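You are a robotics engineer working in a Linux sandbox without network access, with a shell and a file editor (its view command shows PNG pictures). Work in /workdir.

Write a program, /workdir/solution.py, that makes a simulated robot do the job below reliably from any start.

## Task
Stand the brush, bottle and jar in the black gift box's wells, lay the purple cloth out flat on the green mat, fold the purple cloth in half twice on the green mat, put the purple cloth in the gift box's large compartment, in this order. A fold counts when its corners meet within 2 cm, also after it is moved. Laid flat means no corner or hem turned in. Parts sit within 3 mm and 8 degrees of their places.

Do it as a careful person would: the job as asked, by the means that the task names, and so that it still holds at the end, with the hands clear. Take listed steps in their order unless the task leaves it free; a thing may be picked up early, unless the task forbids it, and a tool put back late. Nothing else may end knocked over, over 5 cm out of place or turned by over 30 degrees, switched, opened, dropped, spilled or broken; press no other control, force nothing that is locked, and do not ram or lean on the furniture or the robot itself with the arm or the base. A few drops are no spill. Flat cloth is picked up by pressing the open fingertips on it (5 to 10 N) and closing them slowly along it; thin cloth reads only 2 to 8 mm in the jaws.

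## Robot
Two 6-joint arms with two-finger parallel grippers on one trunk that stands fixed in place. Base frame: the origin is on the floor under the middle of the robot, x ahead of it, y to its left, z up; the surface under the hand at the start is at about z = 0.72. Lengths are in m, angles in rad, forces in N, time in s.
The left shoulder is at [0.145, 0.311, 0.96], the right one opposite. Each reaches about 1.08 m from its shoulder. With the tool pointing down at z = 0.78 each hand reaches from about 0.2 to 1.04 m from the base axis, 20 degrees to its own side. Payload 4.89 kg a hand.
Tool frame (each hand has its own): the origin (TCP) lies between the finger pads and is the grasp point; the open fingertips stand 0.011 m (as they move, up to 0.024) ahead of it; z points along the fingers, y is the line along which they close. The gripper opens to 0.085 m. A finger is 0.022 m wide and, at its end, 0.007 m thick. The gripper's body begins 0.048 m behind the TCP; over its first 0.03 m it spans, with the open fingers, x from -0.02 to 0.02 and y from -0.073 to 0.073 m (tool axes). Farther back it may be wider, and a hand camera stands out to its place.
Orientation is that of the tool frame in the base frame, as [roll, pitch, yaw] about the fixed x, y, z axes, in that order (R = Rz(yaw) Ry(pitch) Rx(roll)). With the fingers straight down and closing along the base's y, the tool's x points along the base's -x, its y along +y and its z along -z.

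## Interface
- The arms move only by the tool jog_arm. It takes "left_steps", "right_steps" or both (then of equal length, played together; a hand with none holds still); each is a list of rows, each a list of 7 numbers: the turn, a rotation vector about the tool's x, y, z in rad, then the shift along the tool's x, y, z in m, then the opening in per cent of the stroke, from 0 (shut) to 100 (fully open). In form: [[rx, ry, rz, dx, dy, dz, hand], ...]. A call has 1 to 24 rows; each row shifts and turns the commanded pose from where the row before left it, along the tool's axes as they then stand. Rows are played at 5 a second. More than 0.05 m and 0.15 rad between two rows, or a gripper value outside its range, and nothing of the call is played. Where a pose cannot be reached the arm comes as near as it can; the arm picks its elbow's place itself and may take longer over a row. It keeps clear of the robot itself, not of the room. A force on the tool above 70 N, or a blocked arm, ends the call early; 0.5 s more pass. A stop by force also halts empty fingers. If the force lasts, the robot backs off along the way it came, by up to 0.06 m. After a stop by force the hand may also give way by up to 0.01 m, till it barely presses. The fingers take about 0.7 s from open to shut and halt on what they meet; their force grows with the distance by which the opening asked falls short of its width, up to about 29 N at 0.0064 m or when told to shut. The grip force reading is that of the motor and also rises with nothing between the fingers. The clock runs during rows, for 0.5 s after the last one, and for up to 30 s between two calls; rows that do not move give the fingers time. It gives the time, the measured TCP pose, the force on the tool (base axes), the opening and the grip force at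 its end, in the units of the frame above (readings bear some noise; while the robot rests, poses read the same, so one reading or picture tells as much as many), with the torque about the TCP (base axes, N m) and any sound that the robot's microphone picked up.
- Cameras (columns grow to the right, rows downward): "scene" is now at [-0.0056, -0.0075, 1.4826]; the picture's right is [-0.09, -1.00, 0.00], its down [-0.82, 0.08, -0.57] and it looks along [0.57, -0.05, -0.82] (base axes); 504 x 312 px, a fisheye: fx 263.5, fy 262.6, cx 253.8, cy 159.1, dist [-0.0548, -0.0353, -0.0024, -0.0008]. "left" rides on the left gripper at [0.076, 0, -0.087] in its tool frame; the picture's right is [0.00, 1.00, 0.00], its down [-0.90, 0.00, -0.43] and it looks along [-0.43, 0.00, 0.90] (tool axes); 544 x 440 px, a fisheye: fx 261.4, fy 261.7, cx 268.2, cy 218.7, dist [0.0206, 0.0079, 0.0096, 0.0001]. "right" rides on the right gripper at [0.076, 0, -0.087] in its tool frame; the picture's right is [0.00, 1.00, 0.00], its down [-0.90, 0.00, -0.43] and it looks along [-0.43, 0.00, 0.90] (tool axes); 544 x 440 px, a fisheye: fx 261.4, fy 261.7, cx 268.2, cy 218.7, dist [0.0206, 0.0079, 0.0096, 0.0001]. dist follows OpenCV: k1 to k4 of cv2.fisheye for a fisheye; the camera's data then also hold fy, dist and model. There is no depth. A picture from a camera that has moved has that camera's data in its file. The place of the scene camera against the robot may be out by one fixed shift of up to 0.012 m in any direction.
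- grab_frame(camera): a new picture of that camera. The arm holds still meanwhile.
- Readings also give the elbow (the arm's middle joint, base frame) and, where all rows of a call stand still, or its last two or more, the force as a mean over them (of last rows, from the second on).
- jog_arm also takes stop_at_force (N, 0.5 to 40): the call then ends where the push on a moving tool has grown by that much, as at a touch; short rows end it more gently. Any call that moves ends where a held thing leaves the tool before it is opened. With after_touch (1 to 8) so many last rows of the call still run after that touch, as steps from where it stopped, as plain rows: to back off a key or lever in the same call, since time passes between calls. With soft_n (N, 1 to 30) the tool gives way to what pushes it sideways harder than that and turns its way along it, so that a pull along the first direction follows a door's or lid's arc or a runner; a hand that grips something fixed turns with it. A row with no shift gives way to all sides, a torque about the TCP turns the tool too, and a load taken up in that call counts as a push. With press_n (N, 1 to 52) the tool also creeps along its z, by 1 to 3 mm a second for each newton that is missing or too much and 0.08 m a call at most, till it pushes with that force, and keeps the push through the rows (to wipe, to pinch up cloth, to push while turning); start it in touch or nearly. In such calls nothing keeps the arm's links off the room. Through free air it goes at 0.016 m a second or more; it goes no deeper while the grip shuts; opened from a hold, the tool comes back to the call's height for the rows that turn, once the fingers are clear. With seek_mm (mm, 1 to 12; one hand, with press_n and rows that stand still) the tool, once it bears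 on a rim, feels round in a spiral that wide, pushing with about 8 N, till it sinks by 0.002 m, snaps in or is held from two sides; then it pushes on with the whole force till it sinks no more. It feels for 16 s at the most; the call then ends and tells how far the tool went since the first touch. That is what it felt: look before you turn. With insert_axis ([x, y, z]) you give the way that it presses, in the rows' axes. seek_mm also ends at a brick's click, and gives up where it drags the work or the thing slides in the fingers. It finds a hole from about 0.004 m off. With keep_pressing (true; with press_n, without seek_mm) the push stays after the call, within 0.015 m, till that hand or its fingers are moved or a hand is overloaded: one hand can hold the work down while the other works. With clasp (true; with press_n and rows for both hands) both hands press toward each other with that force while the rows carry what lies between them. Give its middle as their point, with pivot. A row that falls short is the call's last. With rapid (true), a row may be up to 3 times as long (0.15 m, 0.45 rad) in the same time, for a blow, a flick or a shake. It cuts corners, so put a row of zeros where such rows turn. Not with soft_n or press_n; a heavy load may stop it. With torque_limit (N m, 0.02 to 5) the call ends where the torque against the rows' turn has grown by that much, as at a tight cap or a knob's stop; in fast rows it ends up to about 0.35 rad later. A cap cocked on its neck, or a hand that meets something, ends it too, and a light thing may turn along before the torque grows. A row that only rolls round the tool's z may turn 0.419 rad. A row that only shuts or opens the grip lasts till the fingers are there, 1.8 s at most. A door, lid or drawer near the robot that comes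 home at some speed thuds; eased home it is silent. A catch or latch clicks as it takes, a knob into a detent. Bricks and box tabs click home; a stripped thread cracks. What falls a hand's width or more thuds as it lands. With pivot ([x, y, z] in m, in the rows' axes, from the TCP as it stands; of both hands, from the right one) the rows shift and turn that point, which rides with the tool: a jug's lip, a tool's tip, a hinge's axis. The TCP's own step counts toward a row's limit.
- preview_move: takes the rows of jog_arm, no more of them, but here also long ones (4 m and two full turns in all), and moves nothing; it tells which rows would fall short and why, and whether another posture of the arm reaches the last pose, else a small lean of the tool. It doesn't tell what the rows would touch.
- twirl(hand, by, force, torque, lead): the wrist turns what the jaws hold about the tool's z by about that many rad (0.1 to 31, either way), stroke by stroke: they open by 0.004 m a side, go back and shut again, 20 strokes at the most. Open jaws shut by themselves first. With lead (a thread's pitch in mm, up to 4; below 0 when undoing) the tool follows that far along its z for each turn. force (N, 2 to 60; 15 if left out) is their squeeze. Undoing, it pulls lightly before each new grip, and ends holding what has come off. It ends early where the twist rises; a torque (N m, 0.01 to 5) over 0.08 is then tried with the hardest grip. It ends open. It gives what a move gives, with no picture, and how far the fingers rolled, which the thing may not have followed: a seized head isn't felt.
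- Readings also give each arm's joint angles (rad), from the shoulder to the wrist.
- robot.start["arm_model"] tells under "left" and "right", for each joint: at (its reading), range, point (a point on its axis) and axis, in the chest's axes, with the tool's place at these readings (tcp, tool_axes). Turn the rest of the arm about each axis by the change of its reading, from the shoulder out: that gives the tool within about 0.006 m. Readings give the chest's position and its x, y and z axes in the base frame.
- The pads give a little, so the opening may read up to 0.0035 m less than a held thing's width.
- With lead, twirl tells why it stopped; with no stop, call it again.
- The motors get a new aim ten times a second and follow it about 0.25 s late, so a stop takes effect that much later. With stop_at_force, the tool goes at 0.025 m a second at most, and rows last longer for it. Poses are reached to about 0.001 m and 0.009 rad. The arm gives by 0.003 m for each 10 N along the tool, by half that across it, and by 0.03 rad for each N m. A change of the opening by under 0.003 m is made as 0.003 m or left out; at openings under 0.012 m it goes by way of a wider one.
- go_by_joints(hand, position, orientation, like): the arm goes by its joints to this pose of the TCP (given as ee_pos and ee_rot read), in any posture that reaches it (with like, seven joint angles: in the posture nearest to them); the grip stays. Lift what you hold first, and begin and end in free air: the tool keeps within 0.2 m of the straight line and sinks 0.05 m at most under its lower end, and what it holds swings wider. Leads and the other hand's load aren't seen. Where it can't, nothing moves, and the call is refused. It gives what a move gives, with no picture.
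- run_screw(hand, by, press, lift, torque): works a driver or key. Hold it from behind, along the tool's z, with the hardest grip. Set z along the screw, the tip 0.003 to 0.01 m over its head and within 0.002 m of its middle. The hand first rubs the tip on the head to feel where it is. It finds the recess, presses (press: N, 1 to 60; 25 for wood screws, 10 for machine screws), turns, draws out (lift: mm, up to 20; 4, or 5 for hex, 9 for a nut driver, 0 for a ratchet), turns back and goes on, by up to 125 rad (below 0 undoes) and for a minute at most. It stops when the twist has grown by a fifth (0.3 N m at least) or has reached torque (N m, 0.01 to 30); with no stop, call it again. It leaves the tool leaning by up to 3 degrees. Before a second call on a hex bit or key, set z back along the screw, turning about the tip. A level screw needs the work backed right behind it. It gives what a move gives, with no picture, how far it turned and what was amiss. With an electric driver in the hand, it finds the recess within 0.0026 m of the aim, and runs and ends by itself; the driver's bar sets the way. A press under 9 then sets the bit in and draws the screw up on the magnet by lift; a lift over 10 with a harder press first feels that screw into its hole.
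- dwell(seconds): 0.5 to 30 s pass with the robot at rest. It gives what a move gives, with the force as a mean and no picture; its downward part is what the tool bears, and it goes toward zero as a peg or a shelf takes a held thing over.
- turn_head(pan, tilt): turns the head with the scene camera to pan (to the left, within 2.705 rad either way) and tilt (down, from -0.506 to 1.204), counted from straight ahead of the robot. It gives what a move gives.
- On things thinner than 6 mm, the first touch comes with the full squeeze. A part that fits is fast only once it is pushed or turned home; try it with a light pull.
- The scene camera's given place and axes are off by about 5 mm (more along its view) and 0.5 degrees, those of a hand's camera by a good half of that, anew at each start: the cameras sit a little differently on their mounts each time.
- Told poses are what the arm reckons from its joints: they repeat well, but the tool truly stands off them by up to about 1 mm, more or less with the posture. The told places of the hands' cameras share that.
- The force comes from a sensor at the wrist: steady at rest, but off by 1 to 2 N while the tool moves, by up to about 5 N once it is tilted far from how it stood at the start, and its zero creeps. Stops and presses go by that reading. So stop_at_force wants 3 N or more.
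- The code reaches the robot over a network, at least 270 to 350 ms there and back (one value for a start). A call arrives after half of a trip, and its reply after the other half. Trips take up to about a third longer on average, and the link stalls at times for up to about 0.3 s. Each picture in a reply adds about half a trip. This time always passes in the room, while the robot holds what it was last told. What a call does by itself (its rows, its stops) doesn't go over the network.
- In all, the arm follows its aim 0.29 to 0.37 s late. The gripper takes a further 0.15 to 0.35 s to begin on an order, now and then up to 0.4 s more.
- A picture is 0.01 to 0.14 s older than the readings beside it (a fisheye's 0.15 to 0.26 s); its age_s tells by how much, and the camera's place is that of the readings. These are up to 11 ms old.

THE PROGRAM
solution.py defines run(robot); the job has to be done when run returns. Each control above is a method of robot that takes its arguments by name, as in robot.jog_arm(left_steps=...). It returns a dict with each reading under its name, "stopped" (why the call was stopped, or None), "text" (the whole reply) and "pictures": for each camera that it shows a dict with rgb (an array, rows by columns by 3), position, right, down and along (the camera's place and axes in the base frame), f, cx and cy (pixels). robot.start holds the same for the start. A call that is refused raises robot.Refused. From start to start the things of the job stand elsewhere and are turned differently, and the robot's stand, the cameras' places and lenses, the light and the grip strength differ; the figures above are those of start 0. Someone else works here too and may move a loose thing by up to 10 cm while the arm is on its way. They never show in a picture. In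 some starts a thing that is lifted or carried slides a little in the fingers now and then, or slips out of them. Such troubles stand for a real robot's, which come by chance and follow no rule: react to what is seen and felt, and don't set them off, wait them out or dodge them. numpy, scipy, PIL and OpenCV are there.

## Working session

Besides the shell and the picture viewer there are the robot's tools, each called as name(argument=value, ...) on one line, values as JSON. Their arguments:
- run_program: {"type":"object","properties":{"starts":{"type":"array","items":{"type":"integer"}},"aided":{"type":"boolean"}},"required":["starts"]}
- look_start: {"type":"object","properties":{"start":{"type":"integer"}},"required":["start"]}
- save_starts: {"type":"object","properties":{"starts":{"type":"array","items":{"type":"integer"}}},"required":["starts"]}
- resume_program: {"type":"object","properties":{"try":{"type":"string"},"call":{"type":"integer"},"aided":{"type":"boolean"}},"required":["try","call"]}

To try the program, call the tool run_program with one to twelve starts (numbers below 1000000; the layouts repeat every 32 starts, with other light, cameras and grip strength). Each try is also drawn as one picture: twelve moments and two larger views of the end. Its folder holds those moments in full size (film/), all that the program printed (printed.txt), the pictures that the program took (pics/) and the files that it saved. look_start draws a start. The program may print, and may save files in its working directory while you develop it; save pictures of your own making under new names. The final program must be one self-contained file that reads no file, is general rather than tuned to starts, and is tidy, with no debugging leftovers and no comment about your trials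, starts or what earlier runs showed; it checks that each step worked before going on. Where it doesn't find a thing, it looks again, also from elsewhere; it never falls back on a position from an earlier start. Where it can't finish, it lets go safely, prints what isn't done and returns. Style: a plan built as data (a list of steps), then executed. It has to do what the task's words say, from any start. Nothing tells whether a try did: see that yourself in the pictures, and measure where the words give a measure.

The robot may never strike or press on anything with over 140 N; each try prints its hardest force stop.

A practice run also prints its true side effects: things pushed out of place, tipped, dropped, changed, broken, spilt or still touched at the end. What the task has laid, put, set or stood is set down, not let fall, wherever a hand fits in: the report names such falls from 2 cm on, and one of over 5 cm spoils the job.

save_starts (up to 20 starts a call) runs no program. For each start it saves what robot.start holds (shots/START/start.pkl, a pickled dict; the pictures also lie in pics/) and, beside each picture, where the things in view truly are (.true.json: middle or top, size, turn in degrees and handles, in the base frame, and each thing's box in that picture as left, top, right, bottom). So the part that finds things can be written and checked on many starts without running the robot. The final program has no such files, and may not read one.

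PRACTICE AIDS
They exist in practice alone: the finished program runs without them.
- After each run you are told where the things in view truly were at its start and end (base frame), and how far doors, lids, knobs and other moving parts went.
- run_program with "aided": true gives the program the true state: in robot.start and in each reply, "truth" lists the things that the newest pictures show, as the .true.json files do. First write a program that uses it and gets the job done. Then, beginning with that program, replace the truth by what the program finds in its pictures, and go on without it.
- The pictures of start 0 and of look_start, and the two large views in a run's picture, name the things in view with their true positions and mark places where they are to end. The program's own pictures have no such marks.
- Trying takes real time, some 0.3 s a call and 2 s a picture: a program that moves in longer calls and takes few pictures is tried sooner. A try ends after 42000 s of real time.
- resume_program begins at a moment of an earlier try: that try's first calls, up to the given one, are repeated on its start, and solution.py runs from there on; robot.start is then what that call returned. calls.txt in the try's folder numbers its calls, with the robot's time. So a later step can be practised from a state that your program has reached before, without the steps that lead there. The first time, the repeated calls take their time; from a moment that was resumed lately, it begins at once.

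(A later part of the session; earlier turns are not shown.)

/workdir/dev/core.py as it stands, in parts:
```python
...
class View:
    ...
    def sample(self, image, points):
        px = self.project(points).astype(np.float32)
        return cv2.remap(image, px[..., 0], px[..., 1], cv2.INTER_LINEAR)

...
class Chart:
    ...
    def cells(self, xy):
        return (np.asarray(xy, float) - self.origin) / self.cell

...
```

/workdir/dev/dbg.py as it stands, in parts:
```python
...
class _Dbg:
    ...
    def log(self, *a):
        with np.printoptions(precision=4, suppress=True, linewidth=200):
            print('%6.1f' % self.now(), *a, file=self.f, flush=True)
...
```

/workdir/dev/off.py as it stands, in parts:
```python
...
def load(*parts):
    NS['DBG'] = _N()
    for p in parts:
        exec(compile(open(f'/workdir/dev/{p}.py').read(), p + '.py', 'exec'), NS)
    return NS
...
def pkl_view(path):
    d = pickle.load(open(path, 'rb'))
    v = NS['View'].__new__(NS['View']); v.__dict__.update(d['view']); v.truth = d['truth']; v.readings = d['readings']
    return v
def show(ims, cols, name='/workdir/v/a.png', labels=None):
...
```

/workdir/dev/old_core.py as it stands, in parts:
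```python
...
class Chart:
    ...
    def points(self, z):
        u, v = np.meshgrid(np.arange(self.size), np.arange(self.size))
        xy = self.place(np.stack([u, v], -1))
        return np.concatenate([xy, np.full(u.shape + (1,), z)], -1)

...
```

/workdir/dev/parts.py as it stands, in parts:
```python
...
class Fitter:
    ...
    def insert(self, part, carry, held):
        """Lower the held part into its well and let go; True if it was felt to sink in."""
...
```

View /workdir/v/a.png

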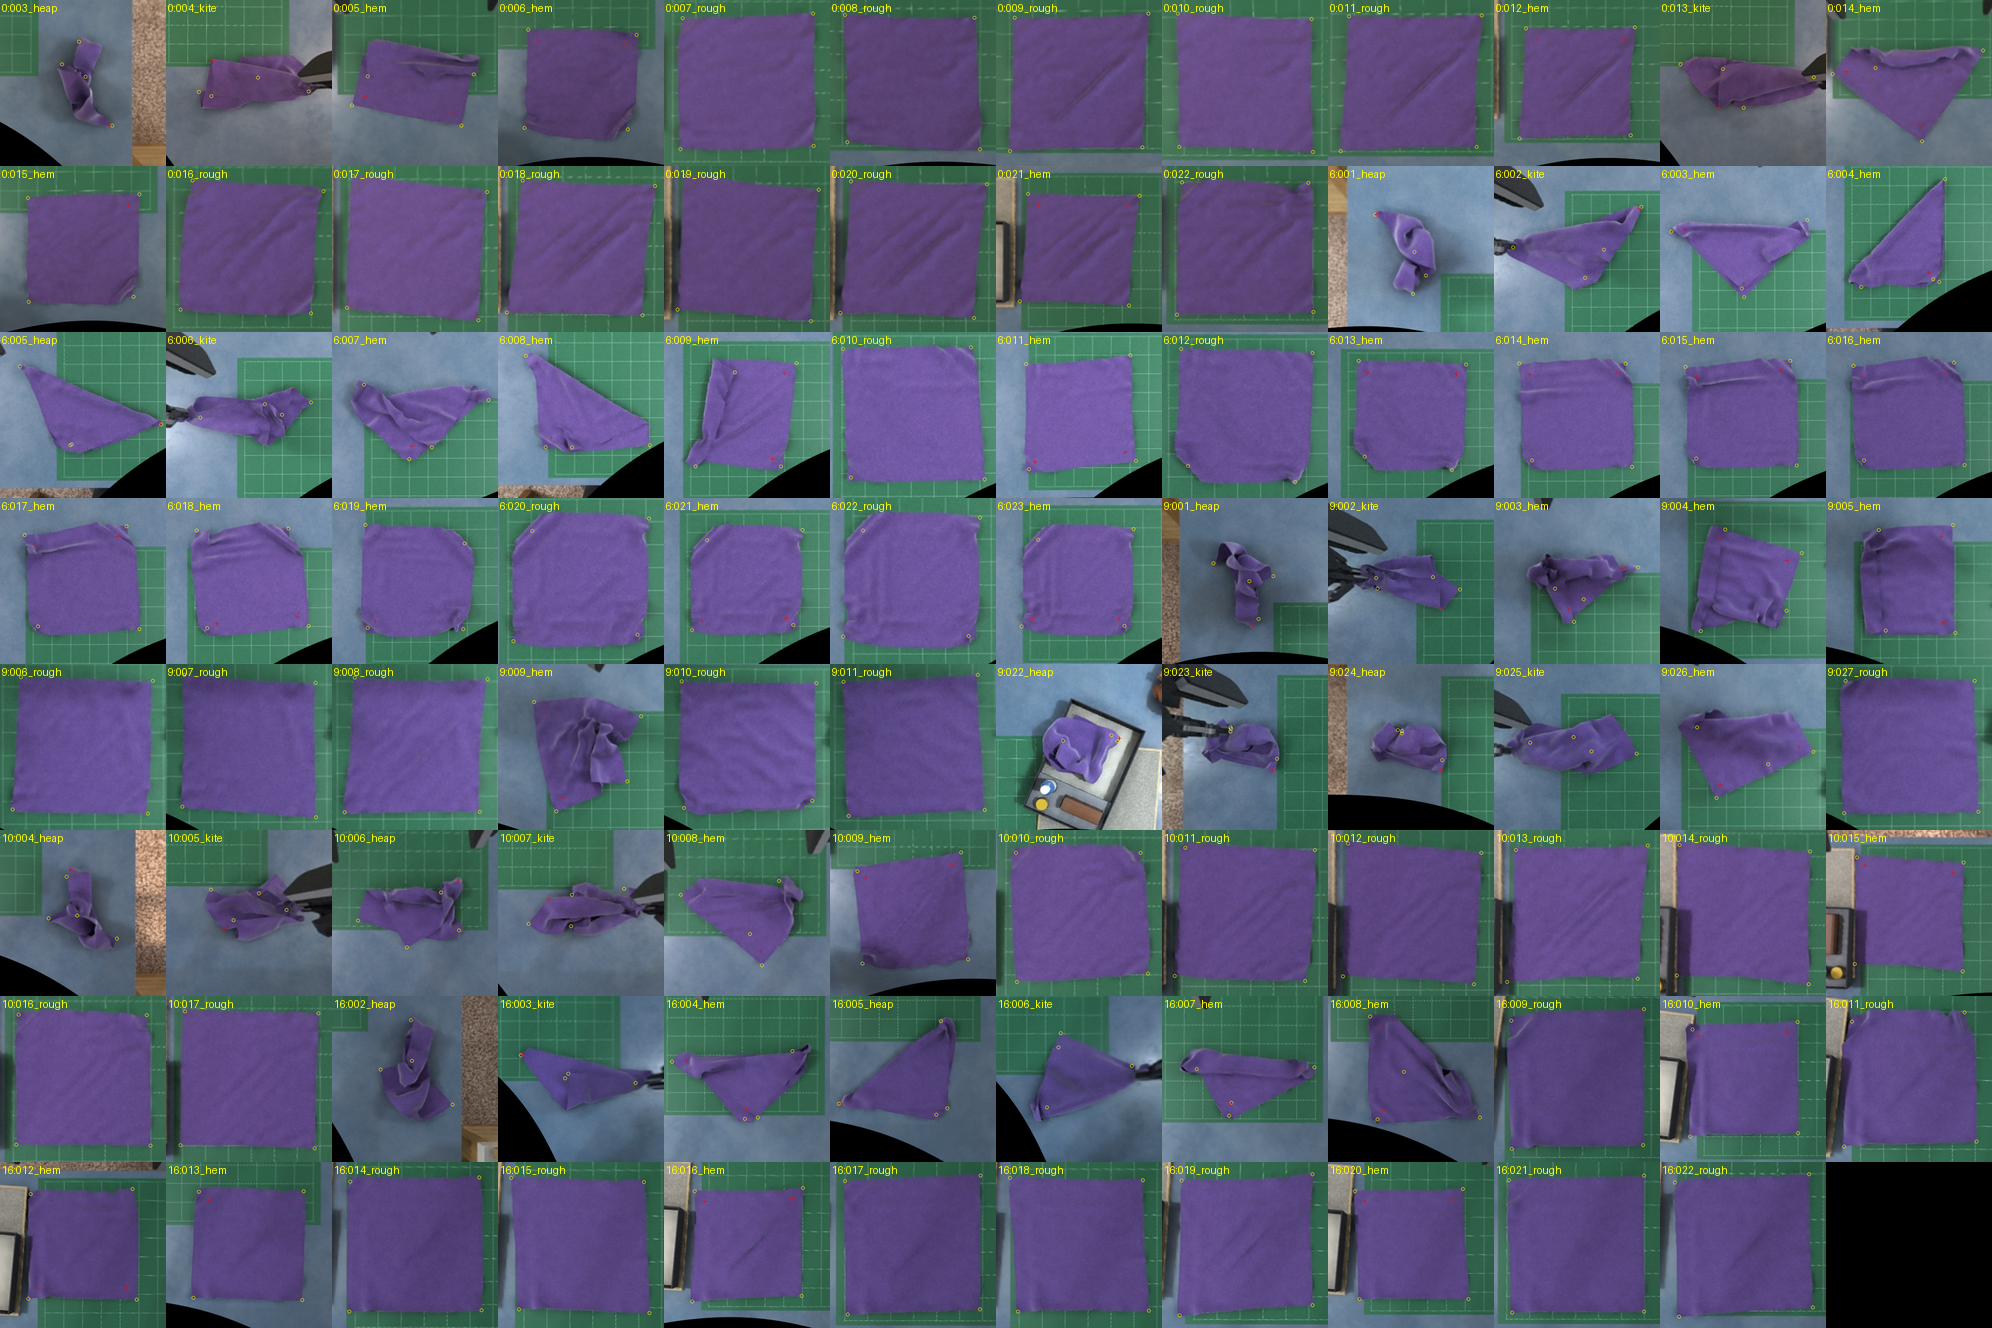

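```bash
cd /workdir && cat > t/corn.py <<'EOF'
import sys,re; sys.path.insert(0,'/workdir/dev')
from off import *
N=load('core','things','sheet')
run=sys.argv[1]; ims=[];labs=[]
for d in sorted(glob.glob(f'/workdir/runs/{run}_start*'),key=lambda r:int(r.split('start')[1])):
    L=open(d+'/log.txt').read().splitlines(); prev=''
    for i,l in enumerate(L):
        k=re.search(r' (heap|kite|hem|rough) v (\d+) open ([\d.]+)',l)
        if not k: continue
        if k[1]=='rough' and prev=='hem':
            v=pkl_view(f'{d}/d/v{int(k[2]):03d}.pkl'); c=np.array(v.truth['purple cloth']['own_corners']); m=c.mean(0)
            r=np.linalg.norm((c-m)[:,:2],axis=1)
            for j in np.argsort(r)[:2]:
                ch=N['Chart'](c[j,:2]+0.02*N['unit']((m-c[j])[:2]),0.05,0.1/160,0.724)
                im=v.sample(v.rgb,ch.points).copy(); cv2.circle(im,tuple(int(x) for x in ch.cells(c[j,:2])),2,(255,255,0),1)
                ims.append(np.clip(im*1.5,0,255)); labs.append(f"{d.split('start')[1]} r{r[j]*1000:.0f} z{(c[j,2]-.72)*1000:.0f}")
        prev=k[1]
show(ims[:60],12,labels=labs)
EOF
python t/corn.py 018
```

```text
(800, 1920, 3)
```

View /workdir/v/a.png

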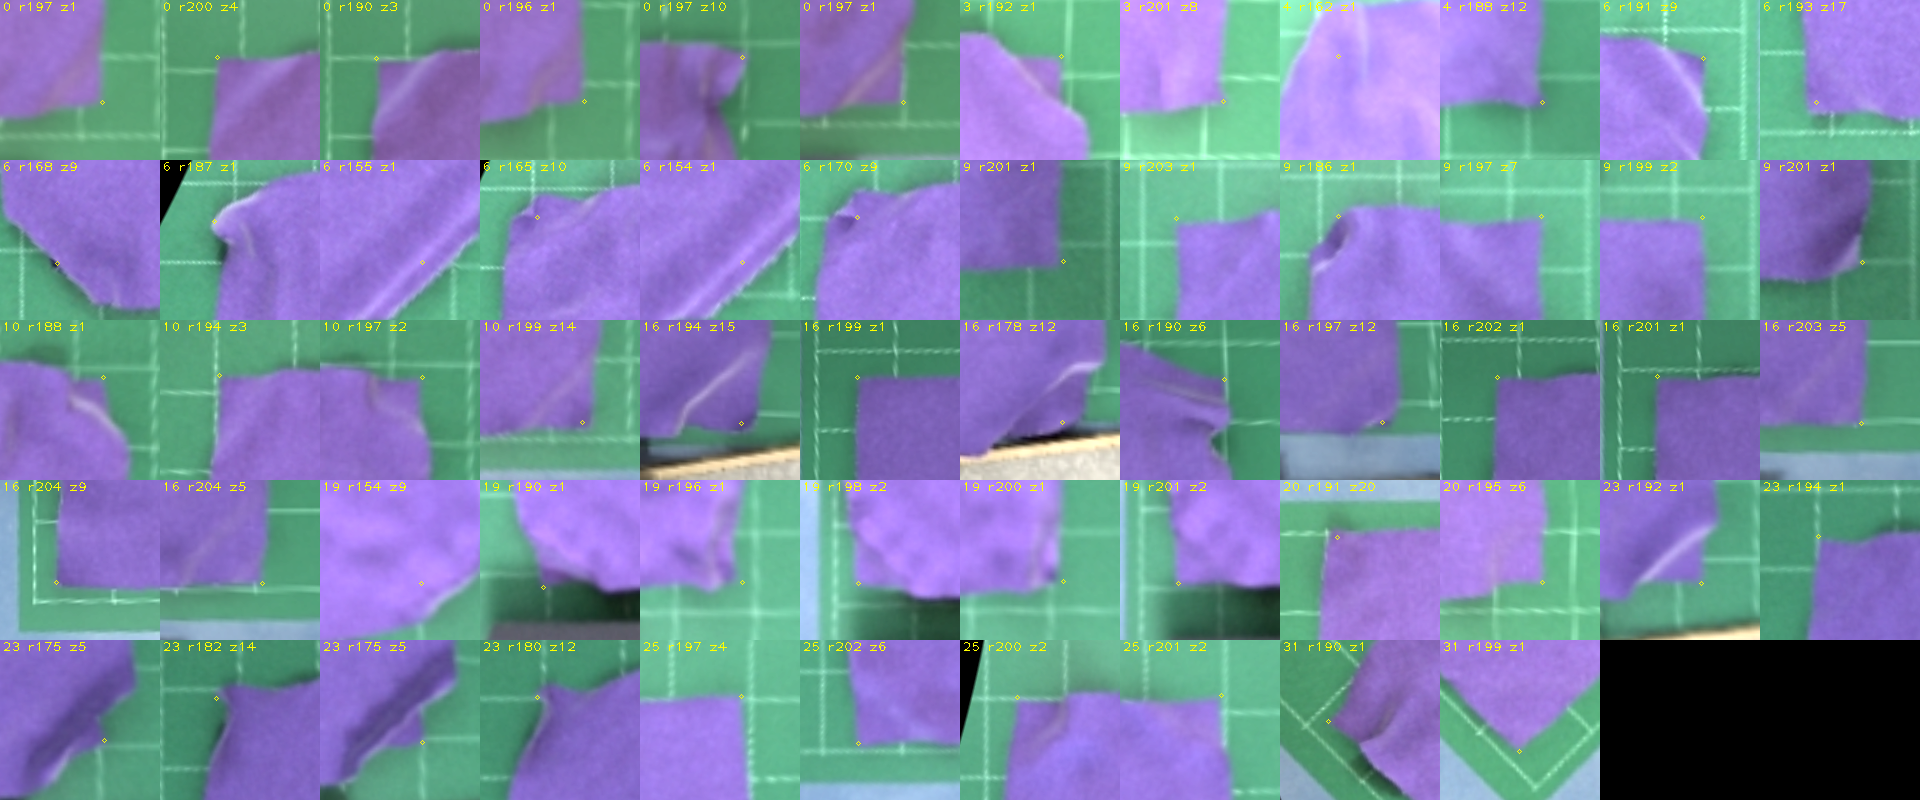

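```bash
cd /workdir && cat > t/sides.py <<'EOF'
import sys,re; sys.path.insert(0,'/workdir/dev')
from off import *
N=load('core','things','sheet'); U=N['unit']
run=sys.argv[1]; E=[]
for d in sorted(glob.glob(f'/workdir/runs/{run}_start*'),key=lambda r:int(r.split('start')[1])):
    L=open(d+'/log.txt').read().splitlines(); prev=''
    for i,l in enumerate(L):
        k=re.search(r' (heap|kite|hem|rough) v (\d+) open ([\d.]+)',l)
        if not k: continue
        if k[1]=='rough':
            v=pkl_view(f'{d}/d/v{int(k[2]):03d}.pkl'); c=np.array(v.truth['purple cloth']['own_corners']); m=c.mean(0)
            o=N['cloth_outline']([v],m[:2]); idx=[np.linalg.norm(o.corners-p[:2],axis=1).argmin() for p in c]
            tips=np.array([o.points[((o.points-o.middle)@U(q-o.middle)).argmax()] for q in o.corners])[idx]
            gaps=(np.linalg.norm(o.corners-o.middle,axis=1)-o.reaches)[idx]
            ts=np.linalg.norm((c-np.roll(c,-1,0))[:,:2],axis=1); ss=np.linalg.norm(tips-np.roll(tips,-1,0),axis=1)
            f=lambda a:' '.join('%3d'%x for x in np.round(np.array(a)*1000))
            dg=[np.linalg.norm((c[0]-c[2])[:2]),np.linalg.norm((c[1]-c[3])[:2])]
            print(d.split('start')[1].rjust(2),prev[0] if prev else '-','true',f(ts),'| dg',f(dg),'| z',f(c[:,2]-.72),'| seen',f(ss),'| gap',f(gaps),'| %.2f'%o.share)
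            E.append(ss-ts)
        prev=k[1]
E=np.array(E).ravel(); print(np.percentile(E*1000,[5,25,50,75,95]))
EOF
python t/sides.py 018
```

```text
 0 h true 284 283 287 289 | dg 412 397 | z   4   1   4   4 | seen 275 279 280 282 | gap   8   9   1   7 | 1.00
 0 r true 276 281 285 288 | dg 386 413 | z   2   1   3   4 | seen 268 275 280 282 | gap   3   1  -1  13 | 0.96
 0 r true 289 290 290 287 | dg 423 395 | z   1   1   5   5 | seen 279 285 283 283 | gap  -1   0  -3   2 | 0.97
 0 r true 289 290 288 290 | dg 399 419 | z   1   1   3   6 | seen 282 283 280 283 | gap   0   5  -2   0 | 0.97
 0 r true 293 288 285 295 | dg 424 396 | z   1   1   4   4 | seen 282 282 278 287 | gap   3   1  -4  -4 | 0.96
 0 h true 281 285 266 283 | dg 403 386 | z   5   1   1   3 | seen 274 274 260 276 | gap  11  10   1   9 | 0.95
 0 r true 286 293 279 286 | dg 394 415 | z   5   1   1   4 | seen 278 283 273 281 | gap   4   7   3   3 | 0.98
 0 r true 288 287 281 294 | dg 422 391 | z   5   1   1   4 | seen 284 279 274 288 | gap  -2   1  -1   0 | 0.96
 0 r true 290 293 286 290 | dg 402 417 | z   4   1   1   5 | seen 284 284 276 287 | gap  -2   5   0   2 | 0.98
 0 r true 286 295 291 290 | dg 423 399 | z   5   1   1   5 | seen 280 287 283 286 | gap  -3   1   0  -1 | 0.97
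 0 h true 287 274 280 296 | dg 404 400 | z   5   1  10   5 | seen 279 272 275 290 | gap   2  15  -1   3 | 0.98
 3 h true 283 294 278 275 | dg 406 393 | z   8   4   1   1 | seen 277 288 271 268 | gap  10   4   7  20 | 1.01
 3 r true 292 292 277 290 | dg 417 397 | z   8   4   1   8 | seen 287 285 273 286 | gap  -1   3   8   1 | 0.99
 3 r true 286 289 285 290 | dg 391 421 | z   6   4   1   7 | seen 279 284 280 285 | gap  -2   1   1  -1 | 0.96
 3 r true 293 293 287 295 | dg 422 404 | z   5   5   1   7 | seen 287 288 282 291 | gap  -4   0   1  -4 | 0.99
 4 h true 285 261 240 284 | dg 349 403 | z  12   3   1   2 | seen 280 283 240 280 | gap   1   8  20   4 | 0.95
 4 r true 288 262 283 291 | dg 381 413 | z  11   4   1   2 | seen 282 268 285 287 | gap   0   3  14   4 | 1.00
 4 r true 281 294 294 287 | dg 410 408 | z  12   4   1   2 | seen 276 285 286 283 | gap   1   2   7   1 | 0.99
 6 h true 277 288 290 280 | dg 418 384 | z   3   9   1  17 | seen 273 283 290 276 | gap   5  10   3   5 | 1.00
 6 h true 285 283 235 254 | dg 380 365 | z   3   8   1   9 | seen 281 275 237 251 | gap   4   6  19  36 | 0.95
 6 h true 242 254 253 269 | dg 396 320 | z   6   1   1  10 | seen 274 231 263 266 | gap  14  33  12  17 | 0.95
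 6 h true 234 256 258 272 | dg 393 324 | z   4   1   1   9 | seen 265 234 270 269 | gap  10  34  10  21 | 0.96
 9 h true 286 288 293 288 | dg 413 404 | z   1   1   1   1 | seen 279 281 286 278 | gap   2   3   2   6 | 0.99
 9 r true 286 286 291 292 | dg 395 421 | z   1   1   1   1 | seen 279 279 283 282 | gap   0   0   1   5 | 0.97
 9 r true 288 293 293 289 | dg 424 398 | z   1   1   1   2 | seen 279 285 286 279 | gap  -4  -1   1  -1 | 0.96
 9 h true 275 278 255 292 | dg 384 395 | z   1   1   1   7 | seen 271 275 248 285 | gap   1  20  13  -1 | 0.95
 9 r true 291 295 293 291 | dg 413 415 | z   1   1   1   7 | seen 285 287 286 286 | gap   0   5   4  -1 | 1.01
 9 h true 280 287 291 284 | dg 403 404 | z   2   1   1   7 | seen 273 279 287 278 | gap   2  16   4   5 | 1.00
10 h true 270 280 285 262 | dg 388 388 | z   1  13   1   3 | seen 269 278 279 257 | gap  16  15   8   9 | 0.98
10 r true 281 279 283 285 | dg 409 389 | z   1  13   1   2 | seen 281 279 277 276 | gap   6   6   8   8 | 1.00
10 r true 290 288 285 285 | dg 402 409 | z   1  14   1   2 | seen 286 284 279 277 | gap   4   3   5   1 | 0.99
10 r true 286 287 283 290 | dg 425 384 | z   1  14   3   2 | seen 284 284 279 280 | gap   0  -2  -1  -2 | 0.95
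10 r true 283 283 287 288 | dg 395 412 | z   1  14   4   3 | seen 284 285 281 280 | gap  -1   2  -2  -2 | 0.96
10 h true 278 282 291 283 | dg 399 403 | z   2  14   2   4 | seen 275 280 285 275 | gap  10  11   2   2 | 0.99
10 r true 289 290 291 293 | dg 414 409 | z   3  14   2   4 | seen 287 287 285 286 | gap   3   3   2   0 | 1.01
16 h true 289 278 285 295 | dg 417 393 | z   4  15   6   1 | seen 285 280 281 288 | gap   1  12  -3   5 | 1.01
16 h true 245 272 287 281 | dg 391 375 | z   6  12   5   1 | seen 244 276 285 274 | gap  15  22   0   6 | 0.97
16 h true 280 282 287 288 | dg 405 399 | z   9  12   8   1 | seen 276 283 284 283 | gap   2   7   3   7 | 1.00
16 r true 288 286 283 284 | dg 387 419 | z   9   6   9   1 | seen 284 281 279 282 | gap   0   2  -1   3 | 0.97
16 h true 294 289 287 290 | dg 417 404 | z   6   5   9   1 | seen 288 285 283 286 | gap   1   4   0   3 | 1.01
16 r true 288 290 284 283 | dg 393 417 | z   7   5   9   1 | seen 284 284 281 278 | gap  -3   3  -2   1 | 0.97
16 r true 284 292 289 284 | dg 420 392 | z   8   5  10   1 | seen 279 290 288 278 | gap  -9   1   0   0 | 0.97
16 h true 293 287 286 295 | dg 412 409 | z   5   5   9   1 | seen 285 281 282 289 | gap  -2   9   1   3 | 1.00
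16 r true 292 291 291 289 | dg 418 404 | z   5   5   9   1 | seen 286 289 287 283 | gap  -2   6  -2   2 | 1.01
19 h true 295 272 207 289 | dg 345 399 | z   4   4   9   1 | seen 285 255 242 281 | gap   2  14  18  22 | 0.96
19 h true 288 283 274 282 | dg 397 400 | z   3   5   1   2 | seen 281 276 265 274 | gap   9  11   5  17 | 0.99
19 r true 285 290 287 289 | dg 406 409 | z   3   5   2   3 | seen 280 284 279 282 | gap   8   8   2   8 | 1.02
19 h true 288 284 281 287 | dg 403 404 | z   4   6   1   2 | seen 281 278 273 279 | gap   6   9   8   8 | 1.00
19 r true 285 290 293 287 | dg 415 402 | z   3   6   2   2 | seen 278 284 284 281 | gap   6   7   0   8 | 1.01
19 r true 291 293 291 291 | dg 412 411 | z   4   8   1   2 | seen 286 286 284 284 | gap   6   4   1   7 | 1.02
20 h true 282 276 278 283 | dg 387 404 | z   6   3  20   1 | seen 275 274 274 276 | gap   9  12   7   2 | 0.98
20 r true 288 283 278 293 | dg 406 402 | z   4   1  18   1 | seen 281 281 276 286 | gap  -1   3   7   0 | 0.98
20 r true 291 292 290 288 | dg 416 405 | z   4   1   8   1 | seen 287 288 285 280 | gap  -2   1   3   1 | 1.00
23 h true 283 275 287 275 | dg 407 386 | z   4   1   1   1 | seen 275 268 280 266 | gap   3  11  12  10 | 0.97
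23 r true 294 292 288 285 | dg 412 408 | z   1   4   1   1 | seen 290 287 280 274 | gap   2   3   9   8 | 1.02
23 r true 293 296 297 292 | dg 419 415 | z   1   4   1   1 | seen 289 291 288 281 | gap   2   2   3   5 | 1.03
23 h true 274 260 269 283 | dg 409 356 | z   1   5   4  14 | seen 266 257 260 285 | gap   9  25  11  10 | 0.97
23 h true 263 275 275 276 | dg 413 355 | z   1   5   2  12 | seen 259 267 268 278 | gap  13  22   6  13 | 0.97
23 r true 283 294 276 278 | dg 414 385 | z   2  11   3  12 | seen 282 290 266 281 | gap   7   5   2  13 | 1.00
25 h true 288 289 279 283 | dg 406 399 | z   1   6   1   4 | seen 285 284 272 275 | gap   3   4   9   2 | 0.98
25 r true 285 295 291 284 | dg 417 400 | z   1   5   1   3 | seen 280 288 284 276 | gap   4   2   3   0 | 0.99
25 r true 286 284 287 281 | dg 392 413 | z   1   3   1   4 | seen 278 278 280 274 | gap   1  14  -1  -4 | 0.95
25 r true 291 289 288 294 | dg 422 400 | z   1   5   1   5 | seen 286 284 281 287 | gap   2   3  -2  -6 | 0.98
25 h true 285 289 275 293 | dg 405 403 | z   6   5   2   2 | seen 281 282 268 285 | gap   2   7  12   6 | 1.00
25 r true 291 294 291 294 | dg 416 412 | z   6   7   2   2 | seen 288 290 283 287 | gap   0   3   3   5 | 1.02
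31 h true 287 266 281 286 | dg 389 402 | z   1   1   1   3 | seen 281 258 275 276 | gap   4   6  12   9 | 0.96
31 r true 286 290 290 287 | dg 424 391 | z   1   1   1   3 | seen 279 282 284 279 | gap  -2   2   4   2 | 0.97
31 r true 292 289 292 292 | dg 406 418 | z   1   1   1   7 | seen 284 281 288 286 | gap  -1   0   2   3 | 1.00
[-9.72984339 -7.47677239 -6.19621238 -4.12869958  1.73500721]
```

```bash
cd /workdir && cat > t/short.py <<'EOF'
import sys,re,glob
for d in sorted(glob.glob(f'/workdir/runs/{sys.argv[1]}_start*'),key=lambda r:int(r.split('start')[1])):
    L=open(d+'/log.txt').read().splitlines()
    for i,l in enumerate(L):
        if 'held up' in l or '70 N' in l or 'blocked' in l:
            j=max(k for k in range(i+1) if re.match(r'\s*[\d.]+ ',L[k]) and ('SHORT' in L[k] or 'stopped' in L[k]))
            prev=[x[:110] for x in L[:j] if re.match(r'\s*[\d.]+ ',x)][-1]
            print(d.split('start')[1],'|',prev.strip(),'\n    ',re.sub(r'array|\s+',' ',L[j])[:330])
EOF
python t/short.py 018; sed -n 1,90p dev/room.py; sed -n 125,210p dev/room.py
```

```text
3 | 1125.5      seen 0.48 [406 197 406 197] reach [142 141 225 224] 
     1136.1 SHORT {'left': ( ([ 0.356, -0.416, 0.899, -1.024, 0.106, -0.19 ]),  ([ 0.352, -0.441, 0.814, -1.055, 0.11 , -0.195])), 'right': ( ([ 0.569, -0.515, 0.813, 0.716, -0.109, -0.099]),  ([ 0.57 , -0.515, 0.813, 0.722, -0.112, -0.099]))} t: 1136.1
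3 | 1136.1 TROUBLE an arm was held up on its way 
     1141.5 SHORT {'left': ( ([ 0.499, -0.2 , 0.992, -0.78 , 0.119, -0.143]),  ([0.5 , 0.42, 1.18, 0. , 0. , 0. ]))} t: 1141.5
3 | 1147.2      seen 0.48 [404 198 404 198] reach [140 139 224 224] 
     1156.8 SHORT {'left': ( ([ 0.358, -0.428, 0.895, -1.025, 0.056, -0.101]),  ([ 0.353, -0.442, 0.813, -1.049, 0.06 , -0.105])), 'right': ( ([ 0.563, -0.537, 0.812, 1.355, 0.007, 0.029]),  ([ 0.562, -0.538, 0.811, 1.351, 0.006, 0.029]))} t: 1156.8
3 | 1156.8 TROUBLE an arm was held up on its way 
     1162.2 SHORT {'left': ( ([ 0.503, -0.209, 0.992, -0.786, 0.06 , -0.081]),  ([0.5 , 0.42, 1.18, 0. , 0. , 0. ]))} t: 1162.2
3 | 1167.9      seen 0.48 [403 198 403 198] reach [139 138 224 223] 
     1177.5 SHORT {'left': ( ([ 0.36 , -0.429, 0.894, -1.046, 0.057, -0.102]),  ([ 0.353, -0.442, 0.813, -1.072, 0.057, -0.105])), 'right': ( ([ 0.561, -0.538, 0.812, 1.339, 0.006, 0.025]),  ([ 0.561, -0.538, 0.811, 1.335, 0.007, 0.027]))} t: 1177.5
3 | 1177.5 TROUBLE an arm was held up on its way 
     1182.8 SHORT {'left': ( ([ 0.507, -0.213, 0.994, -0.805, 0.066, -0.077]),  ([0.5 , 0.42, 1.18, 0. , 0. , 0. ]))} t: 1182.8
19 | 843.1      unpinch [('right', array([-1.1, -1.3,  7.5]), np.float64(0.0036)), ('left', array([ 1.1, -0.8,  3. 
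      847.0 SHORT {'left': ( ([ 0.637, -0.232, 0.851, 0.719, 0.164, 0.139]),  ([0.5 , 0.42, 1.18, 0. , 0. , 0. ]))} t: 847.0
19 | 847.0 TROUBLE an arm was held up on its way 
      848.9 SHORT {'right': ( ([ 0.882, -0.245, 0.818, -0.802, -0.152, 0.156]),  ([ 0.782, -0.371, 1.05 , -0.117, 0. , 0. ])), 'left': ( ([ 0.63 , -0.225, 0.881, 0.719, 0.164, 0.139]),  ([0.5 , 0.42, 1.18, 0. , 0. , 0. ]))} t: 848.9
19 | 872.0      unpinch [('left', array([3.6, 0.9, 6.4]), np.float64(0.0077)), ('right', array([0.1, 0.4, 0.7]), n 
      878.1 SHORT {'left': ( ([ 0.714, -0.179, 0.812, -0.473, 0.401, -0.251]),  ([0.5 , 0.42, 1.18, 0. , 0. , 0. ]))} t: 878.1
19 | 902.5      press [('left', array([ 1.9,  0.6, -0.6]), np.float64(0.0095)), ('right', array([-1.1,  0.4,  9.2] 
      927.0 stopped stopped in row 3 (left hand): the arm was blocked (forearm on something outside); the commanded pose is now the measured one
19 | 927.0      nip [('left', array([-0.89,  0.5 , -0.59]), 0.0, False), ('right', array([ 0.69,  0.01, -0.01]), 0 
      933.5 stopped stopped in row 5 (left hand): the arm was blocked (forearm on something outside); the commanded pose is now the measured one
19 | 1082.6 FLAT 
     1091.6 SHORT {'right': ( ([ 0.928, -0.453, 0.861, -0.065, 0. , 0.001]),  ([ 0.928, -0.373, 0.811, -0.068, 0. , 0. ])), 'left': ( ([ 0.659, -0.266, 0.86 , -0.065, 0.6 , -0.034]),  ([ 0.659, -0.355, 0.814, -0.068, 0.599, -0.041]))} t: 1091.6
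23 | 653.1      carried v 75 [0.0024, 0.0029] [[-123, -145, -11], [-111, -150, -12], [-116, 148, -12], [-103, 151, 
      662.4 SHORT {'left': ( ([ 0.574, -0.058, 0.909, 0.032, 0.545, 0.012]),  ([0.5 , 0.42, 1.18, 0. , 0. , 0. ]))} t: 662.4
25 | 633.0      unpinch [('right', array([0. , 1.1, 3. ]), np.float64(0.0033)), ('left', array([-0.7,  1.6,  3.4]) 
      640.7 SHORT {'left': ( ([ 0.42 , -0.073, 1.161, -0.611, 0.146, -0.107]),  ([0.5 , 0.42, 1.18, 0. , 0. , 0. ]))} t: 640.7
25 | 674.2      seen 0.95 [288 277 275 284] reach [197 192 207 188] 
      685.0 stopped stopped in row 3 (right hand): the force on the tool passed its limit at 70 N (the readings are from after the stop); the commande
25 | 739.6      nip [('left', array([-2.31,  0.  , -0.  ]), 0.0027, True), ('right', array([-0.75, -0.  , -0.  ]), 
      748.0 stopped stopped in row 11 (right hand): the force on the tool passed its limit at 70 N (the readings are from after the stop); the command

# ---------------------------------------------------------------- the workplace

class Workplace:
    """What is known of the table, and the ways of looking at it."""

    HIGH = TABLE + 0.38      # over everything on and beside the table
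    LOW = TABLE + 0.14       # over everything on the box's board
    HANDY = 0.55             # how far ahead of the robot both hands work best
    TABLE_END = 0.745        # from the mat's middle, past the box; tall furniture stands beyond

    def __init__(self, robot):
        self.arms = Arms(robot)
        self.mat = self.box = self.box_hand = None
        self.parts, self.filled = {}, set()
        self.dice = np.random.default_rng(0)

    def spot(self, out, along):
        """The place so far out from the mat's middle, and so far along toward the box."""
        return self.mat + out * self.out + along * self.to_box

    def parking(self, hand):
        """Where a hand waits: high up before its shoulder, and well aside of the mat."""
        aside = self.arms.shoulder[hand][1]
        if self.box_hand:
            aside = max(aside, self.spot(self.middle, 0.5 if hand == self.box_hand else -0.45)[1], key=lambda y: y * aside)
        return pose((0.5, aside), self.HIGH + 0.08)

    def route(self, hand, q, aside):
        """A way to q over everything on the table; it rises and sinks so far `aside`, toward the arm's own side."""
        arms, now = self.arms, self.arms.pose(hand)
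        z = max(q[2], self.HIGH if length(now[:2] - q[:2]) > 0.33 or now[2] > self.HIGH else self.LOW)
        if not aside:
            return [arms.drawn_in(hand, arms.raised(hand, z)), arms.drawn_in(hand, shifted(q, z=z - q[2])), q]
        side = np.array([0.0, np.copysign(aside, arms.shoulder[hand][1])])
        ends = [shifted(each, z=max(self.LOW - each[2], 0.0)) for each in (now, q)]
        first, last = (shifted(each, side * (each[2] < self.HIGH)) for each in ends)
        over = [arms.drawn_in(hand, shifted(each, z=max(z - each[2], 0.0))) for each in (first, last)]
        return [ends[0], first, *over, last, ends[1], q]

    def bring(self, poses, grip=None, staying=()):
        """Take hands to their poses, clear of each other; park any other that is not `staying`."""
        arms = self.arms
        parkers = {hand: self.parking(hand) for hand in HANDS if hand not in poses and hand not in staying
                   and length(arms.pose(hand) - self.parking(hand)) > 0.03}
        if parkers and poses and arms.least_gap({hand: self.route(hand, q, 0.0) for hand, q in {**poses, **parkers}.items()}) < 0.03:
            self.bring(parkers, staying=HANDS)
            parkers = {}
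        if poses or parkers:
            for aside in (0.0, 0.12, 0.22):
                routes = {hand: self.route(hand, q, aside) for hand, q in {**poses, **parkers}.items()}
                if arms.least_gap(routes) > -0.002:
                    break
            arms.move(routes, None if grip is None else dict.fromkeys(poses, grip), rest=2)

    def park(self):
        self.bring({})

    def crowding(self, hand, q):
        """How deep the arm would come into the room beside the table, or into the other arm's, with the hand at q."""
        points = self.arms.links(hand, q)
        beyond = (points[:, :2] - self.mat) @ self.to_box - self.TABLE_END + 0.08
        return max(0.0, np.minimum(beyond, self.HIGH - points[:, 2]).max(), 0.38 - length(q[:2] - self.arms.shoulder[OTHER[hand]][:2]))

    def handiest(self, xy):
        """The hand that works at xy with the least strain."""
        def strain(hand):
            q = pose(xy, TABLE + 0.05)
            return self.arms.stretch(hand, q) + 1.5 * self.crowding(hand, self.arms.within_reach(hand, q))
        return min(HANDS, key=strain)

    def views_of(self, hand, xy, z, turns):
        """Pictures with the hand above xy and its wrist turned several ways."""
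        arms = self.arms
        ahead = arms.azimuth(hand, xy)
        turns = sorted(turns, reverse=bool(arms.pose(hand)[3] > ahead))
        views = []
        for turn in turns:
            self.bring({hand: pose(xy, z, ahead + turn)}, arms.grip[hand] if arms.squeeze(hand) > 3 else STROKE)
            views.append(arms.look(hand))
        return views

    def head_views(self, pans=(0.45, -0.45, 0.0), tilt=0.92):
        self.park()
        views = []
        for pan in pans:
            self.arms.call("turn_head", pan=pan, tilt=tilt)
            views.append(self.arms.look("scene"))
        return views


    def find_box(self, hand):
        """Measure where the box stands now, looking wider for it if it has gone from its place."""
        guess = self.box
        for attempt in range(4):
            views = self.views_of(hand, guess((0.09, 0.0, 0.0))[:2], self.LOW + 0.01, (-1.57, 0.0, 1.57))
            box, share = box_closely(views, guess, self.filled)
            DBG.box(box, share)  # dbg
            if share > 0.55 and length(box.place - guess.place) < 0.03:
                for part in PARTS:
                    if part.well in self.filled:
                        self.parts[part.name] = box * self.box.inverse() * self.parts[part.name]
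                self.box = box
                return views
            if share > 0.55:
                guess = box
            elif attempt < 2:
                view, = self.views_of(hand, guess.place[:2], self.HIGH, [1.5 * attempt])
                guess = box_roughly(view, guess.place, 0.15)[1]
            else:
                guess = max((box_roughly(view, self.mat, 0.6) for view in self.head_views()), key=lambda found: found[0])[1]
        raise Trouble("the gift box could not be measured")

    def find_part(self, part):
        """Find roughly where a part is, with ever wider looks."""
        known = self.parts.get(part.name)
        centre = self.box.place[:2] if known is None else known.place[:2]
        away = unit(centre - self.arms.shoulder[self.handiest(centre)][:2])
        for xy in (centre, centre + 0.15 * away, (centre + self.mat) / 2, centre - 0.15 * away):
            views = self.views_of(self.handiest(xy), xy, self.HIGH - 0.03, (-2.0, 0.0, 2.0))
            for each in PARTS:
                if each is part or each.name not in self.parts:
                    frame, overlap = spot_part(each, views, xy, 0.42)
                    DBG.part("spot", each, frame, overlap)  # dbg
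                    if overlap > 0.45:
                        self.parts[each.name] = frame
                    elif each is part:
                        self.parts.pop(part.name, None)
            if part.name in self.parts:
                return
        raise Trouble(f"the {part.name} is not in sight")

    def measure_part(self, part, hand):
        """Measure a part from close by; False if it is not near where it was last seen."""
        for _ in range(3):
            xy = self.parts[part.name](UP * part.height / 2)[:2]
            views = self.views_of(hand, xy, self.LOW, (-1.57, 0.0, 1.57))
            frame, overlap = spot_part(part, views, xy, 0.14)
            if overlap > 0.45:
                frame, overlap = part_closely(part, views, frame, (1.5, 0.8))
            DBG.part("measure", part, frame, overlap)  # dbg
            if overlap <= 0.45:
                return False
            self.parts[part.name] = frame
            if length(frame(UP * part.height / 2)[:2] - xy) < 0.025 and overlap > 0.58:
                return True
        return False

    def floor(self, xy):
        """How far above the table the fingertips would come to bear at xy."""
        inside = (np.abs(self.box.inverse()(at_height(xy, TABLE))[:2]) < BOX[:2] / 2).all()
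        return self.box(COMPARTMENT)[2] - TABLE if inside else 0.0

    def obstacles(self, but=None):
        """Points on the box and on the parts."""
        rim = oblong(BOX[:2] - BOX_WALL, 0.004)[0]
        clouds = [self.box(at_height(rim, z)) for z in (BOX[2], BOX[2] - 0.012)]
        for part in PARTS:
            if part is not but and part.name in self.parts:
                points = np.vstack([piece.points for piece in part.pieces])
                if not part.round:
                    points = at_height(oblong((part.width, 0.1), 0.005)[0], part.height)
                clouds.append(self.parts[part.name](points))
        return np.vstack(clouds)

    def free_round(self, offset, half):
        """How far the box and the parts keep from an oblong at that offset from the mat's middle."""
        points = (self.obstacles()[:, :2] - self.mat) @ np.transpose([self.out, self.to_box])
        return (np.abs(points - offset) - half).max(1).min()

    def on_mat(self, points):
        return bool((np.abs((points - self.mat) @ np.transpose([self.out, self.to_box])) < MAT / 2).all())
```

```bash
cd /workdir && awk '$1+0>=600 && $1+0<=775' runs/018_start25/log.txt | cut -c1-230 | sed 's/array//g; s/np.float64//g'; echo; awk '$1+0>=820 && $1+0<=945' runs/018_start19/log.txt | cut -c1-200| sed 's/array//g; s/np.float64//g' | grep -v SHORT; sed -n 8,22p dev/core.py; grep -n "^MAT\|^BOX\|^COMPART" dev/*.py | grep -v old | grep -v sol_
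```

```text
 608.0      unpinch [('left', ([ 0.9, -1.1,  2.5]), (0.0019)), ('right', ([1.1, 0.6, 3.5]), (0.0026))]
 617.5 rough v 83 open 0.95 top 12 sides [288 289 279 283] [[171, -173, 1], [-117, -186, 6], [-127, 103, 1], [152, 109, 4]]
 617.5      seen 0.98 [281 278 288 294] reach [197 193 199 199]
 633.0      unpinch [('right', ([0. , 1.1, 3. ]), (0.0033)), ('left', ([-0.7,  1.6,  3.4]), (0.0037))]
 640.7 SHORT {'left': (([ 0.42 , -0.073,  1.161, -0.611,  0.146, -0.107]), ([0.5 , 0.42, 1.18, 0.  , 0.  , 0.  ]))} t: 640.7
 640.7 TROUBLE an arm was held up on its way
 648.8 rough v 85 open 0.96 top 11 sides [285 295 291 284] [[151, -153, 1], [-134, -161, 5], [-152, 133, 1], [139, 131, 3]]
 648.8      seen 0.99 [290 279 282 290] reach [207 197 199 195]
 664.8      unpinch [('left', ([ 0.5, -1.6,  4. ]), (0.0016)), ('right', ([-0.9,  1.6,  5.8]), (0.0019))]
 674.2 rough v 86 open 0.92 top 13 sides [286 284 287 281] [[107, -189, 1], [-179, -199, 3], [-173, 85, 1], [114, 92, 4]]
 674.2      seen 0.95 [288 277 275 284] reach [197 192 207 188]
 685.0 stopped stopped in row 3 (right hand): the force on the tool passed its limit at 70 N (the readings are from after the stop); the commande
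 687.9      unpinch [('left', ([-2.7, -1.2,  9.4]), (0.0015)), ('right', ([1.6, 0.2, 6.7]), (0.0035))]
 689.2 stopped stopped in row 2 (left hand): the held thing left the tool; the commanded pose is now the measured one
 689.2 TROUBLE it slipped from the fingers
 694.7 rough v 87 open 0.96 top 13 sides [291 289 288 294] [[124, -209, 1], [-167, -201, 5], [-176, 88, 1], [112, 85, 5]]
 694.7      seen 0.98 [284 276 285 289] reach [194 205 199 207]
 710.9      unpinch [('left', ([ 1.5, -1.3,  4.7]), (0.0015)), ('right', ([-1.6,  1.1,  7.9]), (0.002))]
 720.3      best hem -0.47 idle 0 (-0.03, ([-1., -0.]), (0.26))
 720.3 hem v 88 open 0.92 top 13 sides [286 283 286 285] [[73, -238, 1], [-213, -240, 3], [-203, 43, 1], [83, 47, 5]]
 720.3      seen 0.96 [288 277 277 286] reach [197 194 210 192]
 738.0      press [('left', ([-0.2, -1.4, -1.7]), (0.0014)), ('right', ([-6. , -3.3, 34.1]), (0.0009))]
 739.6      nip [('left', ([-2.31,  0.  , -0.  ]), 0.0027, True), ('right', ([-0.75, -0.  , -0.  ]), 0.0, False)]
 748.0 stopped stopped in row 11 (right hand): the force on the tool passed its limit at 70 N (the readings are from after the stop); the command
 756.0      press [('right', ([-1.8, -1.1,  0.2]), (0.0017))]
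 757.5      nip [('right', ([-0.74,  0.  , -0.  ]), 0.0, False)]
 757.5 TROUBLE the fingers missed the purple cloth
 769.6      best hem 0.01 idle 0 (-0.03, ([1., 0.]), (0.46))
 769.6 hem v 89 open 0.91 top 20 sides [276 263 284 284] [[74, -238, 1], [-202, -223, 3], [-202, 40, 1], [82, 46, 5]]
 769.6      seen 0.95 [284 278 278 284] reach [191 208 193 177]

 820.0      unpinch [('left', ([-0.1, -2.6,  4.3]), (0.0093)), ('right', ([-0.5,  0.9,  3.3]), (0.0023))]
 828.7 rough v 74 open 0.96 top 16 sides [288 283 274 282] [[-188, -142, 3], [100, -148, 5], [96, 135, 1], [-178, 140, 2]]
 828.7      seen 0.99 [296 285 277 298] reach [197 199 189 192]
 843.1      unpinch [('right', ([-1.1, -1.3,  7.5]), (0.0036)), ('left', ([ 1.1, -0.8,  3.8]), (0.004))]
 847.0 TROUBLE an arm was held up on its way
 848.9 TROUBLE an arm was held up on its way
 854.7 rough v 75 open 0.99 top 11 sides [285 290 287 289] [[-198, -114, 3], [87, -130, 5], [102, 160, 2], [-185, 175, 3]]
 854.7      seen 1.02 [290 285 290 295] reach [196 199 199 202]
 872.0      unpinch [('left', ([3.6, 0.9, 6.4]), (0.0077)), ('right', ([0.1, 0.4, 0.7]), (0.0051))]
 878.1 TROUBLE an arm was held up on its way
 885.6      best hem -0.24 idle 0 (0.08, ([ 1., -0.]), (0.35))
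 885.6 hem v 76 open 0.96 top 11 sides [286 291 286 287] [[-210, -126, 3], [75, -144, 6], [101, 146, 2], [-185, 160, 3]]
 885.6      seen 0.99 [289 282 287 286] reach [206 195 198 196]
 902.5      press [('left', ([ 1.9,  0.6, -0.6]), (0.0095)), ('right', ([-1.1,  0.4,  9.2]), (0.0016))]
 927.0 stopped stopped in row 3 (left hand): the arm was blocked (forearm on something outside); the commanded pose is now the measured one
 927.0      nip [('left', ([-0.89,  0.5 , -0.59]), 0.0, False), ('right', ([ 0.69,  0.01, -0.01]), 0.0029, True)]
 933.5 stopped stopped in row 5 (left hand): the arm was blocked (forearm on something outside); the commanded pose is now the measured one
 937.6      press [('left', ([0.8, 2.7, 4.7]), (0.0146))]
 939.4      nip [('left', ([-0.88,  0.54, -0.61]), 0.0, False)]
 939.4 TROUBLE the fingers missed the purple cloth
from scipy import ndimage, optimize
from scipy.spatial.transform import Rotation

HANDS = ("left", "right")
OTHER = {"left": "right", "right": "left"}
TABLE = 0.72
UP = np.array([0.0, 0.0, 1.0])


class Trouble(Exception):
    """A step did not work out and has to be taken up again."""


# ---------------------------------------------------------------- geometry

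dev/things.py:4:MAT = np.array([0.42, 0.44])     # its depth, and its width toward the gift box
dev/things.py:50:BOX = np.array([0.29, 0.2, 0.03])
dev/things.py:52:BOX_WALL, BOX_FLOOR, WELL_FLOOR, INSERT_TOP = 0.003, 0.004, 0.008, 0.016
dev/things.py:53:COMPARTMENT = np.array([-0.045, 0.0, BOX_FLOOR])
```

```bash
cd /workdir && awk '$2+0>=672 && $2+0<=692' runs/018_start25/calls.txt | cut -c1-150; awk '$2+0>=719 && $2+0<=758' runs/018_start25/calls.txt | cut -c1-150; ls runs/018_start25 runs/018_start25/film; cat > t/j.py <<'EOF'
import sys,pickle,numpy as np
d=pickle.load(open(sys.argv[1],'rb'))['readings']
for k,v in d.items(): print(k,v)
EOF
python t/j.py runs/018_start25/d/v086.pkl | cut -c1-200; python - <<'EOF'
import pickle
s=pickle.load(open('/workdir/shots/25/start.pkl','rb'))
print(s['arm_model']['right']['range']); print(s['text'][-900:])
EOF
```

```text
281 672.1 s jog_arm
282 674.2 s jog_arm
283 674.6 s grab_frame
284 680.7 s jog_arm
285 683.2 s jog_arm
286 685.0 s jog_arm
287 687.9 s jog_arm
288 689.2 s jog_arm
298 720.3 s jog_arm
299 720.6 s grab_frame
300 727.7 s jog_arm
301 729.5 s jog_arm
302 731.9 s jog_arm
303 733.8 s jog_arm
304 738.0 s jog_arm
305 739.6 s jog_arm
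306 741.6 s jog_arm
307 743.0 s jog_arm
308 745.0 s jog_arm
309 748.0 s jog_arm
310 756.0 s jog_arm
311 757.5 s jog_arm
runs/018_start25:
calls.txt
d
film
film.png
log.txt
pics
printed.txt
solution.py

runs/018_start25/film:
00_0s.png
01_25s.png
02_83s.png
03_134s.png
04_196s.png
05_278s.png
06_434s.png
07_539s.png
08_665s.png
09_780s.png
10_980s.png
11_1100s.png
stopped None
t 674.2
left_ee_pos [0.5016, 0.4187, 1.1809]
left_ee_rot [3.142, -0.003, 3.14]
left_force [-0.6, -0.9, -0.6]
left_moment [0.1, -0.08, -0.01]
left_opening 0.0705
left_grasp_force 0.0
left_joint angles [-0.304, -0.161, 0.0, 1.62, 1.457, 1.573, -0.305]
left_elbow [-0.003, 0.3929, 1.3801]
right_ee_pos [0.4551, -0.1584, 1.0492]
right_ee_rot [-3.135, -0.002, -2.846]
right_force [0.6, -0.4, -0.1]
right_moment [0.05, 0.04, 0.01]
right_opening 0.0853
right_grasp_force 0.0
right_joint angles [0.302, -0.059, 0.0, 1.871, 1.808, 1.578, 0.007]
right_elbow [0.034, -0.4211, 1.3841]
chest position [-0.0001, 0.0, 0.9601]
chest axes [[1.0, 0.0, 0.0], [0.0, 1.0, 0.0], [0.0, 0.0, 1.0]]
head pan, tilt [0.0, 0.918]
left_mean force [-0.42, -0.36, -0.19]
right_mean force [0.37, -0.33, 0.01]
left joints allow a turn about the tool's z of [2.618, -3.316]
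right joints allow a turn about the tool's z of [2.967, -2.967]
taken 
stopped in row 6 (right hand) the held thing left the tool; the commanded pose is now the measured one
stopped in row 9 (right hand) the force on the tool changed by as much as was asked; the commanded pose now lies on the row's line, as far along as the tool got
stopped in row 10 (right hand) the force on the tool changed by as much as was asked; the commanded pose now lies on the row's line, as far along as the tool got
stopped in row 11 (right hand) the force on the tool changed by as much as was asked; the commanded pose now lies on the row's line, as far along as the tool got
stopped in row 3 (left hand) the force on the tool changed by as much as was asked; the commanded pose now lies on the row's line, as far along as the tool got
stopped in row 4 (right hand) the force on the tool changed by as much as was asked; the commanded pose now lies on the row's line, as far along as the tool got
stopped in row 12 (left hand) the force on the tool changed by as much as was asked; the commanded pose now lies on the row's line, as far along as the tool got
stopped in row 2 (right hand) the force on the tool changed by as much as was asked; the commanded pose now lies on the row's line, as far along as the tool got
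stopped in row 6 (left hand) the force on the tool changed by as much as was asked; the commanded pose now lies on the row's line, as far along as the tool got
stopped in row 2 (left hand) the force on the tool changed by as much as was asked; the commanded pose now lies on the row's line, as far along as the tool got
stopped in row 4 (left hand) the force on the tool changed by as much as was asked; the commanded pose now lies on the row's line, as far along as the tool got
left hand out of reach, approached as far as the arm can row 13 (row 13: the arm would meet the other arm; short by 0.025 m and 0.0 rad)
[[-2.96706, 2.96706], [-1.65806, 1.95477], [0.0, 0.0], [0.03491, 2.86234], [-1.15192, 4.76475], [-2.96706, 2.96706], [-3.05433, 3.05433]]
t: 0.0
left_ee_pos: [0.4703, -0.0607, 1.0171]
left_ee_rot: [-3.141, 0.0, 3.142]
left_force: [0.0, 0.0, 0.0]
left_moment: [0.0, 0.0, 0.0]
left_opening: 0.0853
left_grasp_force: 0.1
left_joint angles: [0.651, 0.333, 0.0, 1.501, 1.834, 1.571, 0.649]
left_elbow: [0.167, 0.3301, 1.362]
right_ee_pos: [0.4216, -0.4404, 0.9749]
right_ee_rot: [-3.142, 0.0, -3.142]
right_force: [0.0, 0.0, 0.0]
right_moment: [0.0, 0.0, 0.0]
right_opening: 0.0853
right_grasp_force: 0.0
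right_joint angles: [-0.436, -0.302, 0.0, 2.262, 1.962, 1.571, -0.436]
right_elbow: [-0.051, -0.3599, 1.366]
chest position: [-0.0001, 0.0, 0.9601]
chest axes: [[1.0, 0.0, 0.0], [0.0, 1.0, 0.0], [0.0, 0.0, 1.0]]
head pan, tilt: [-0.431, 1.016]
```

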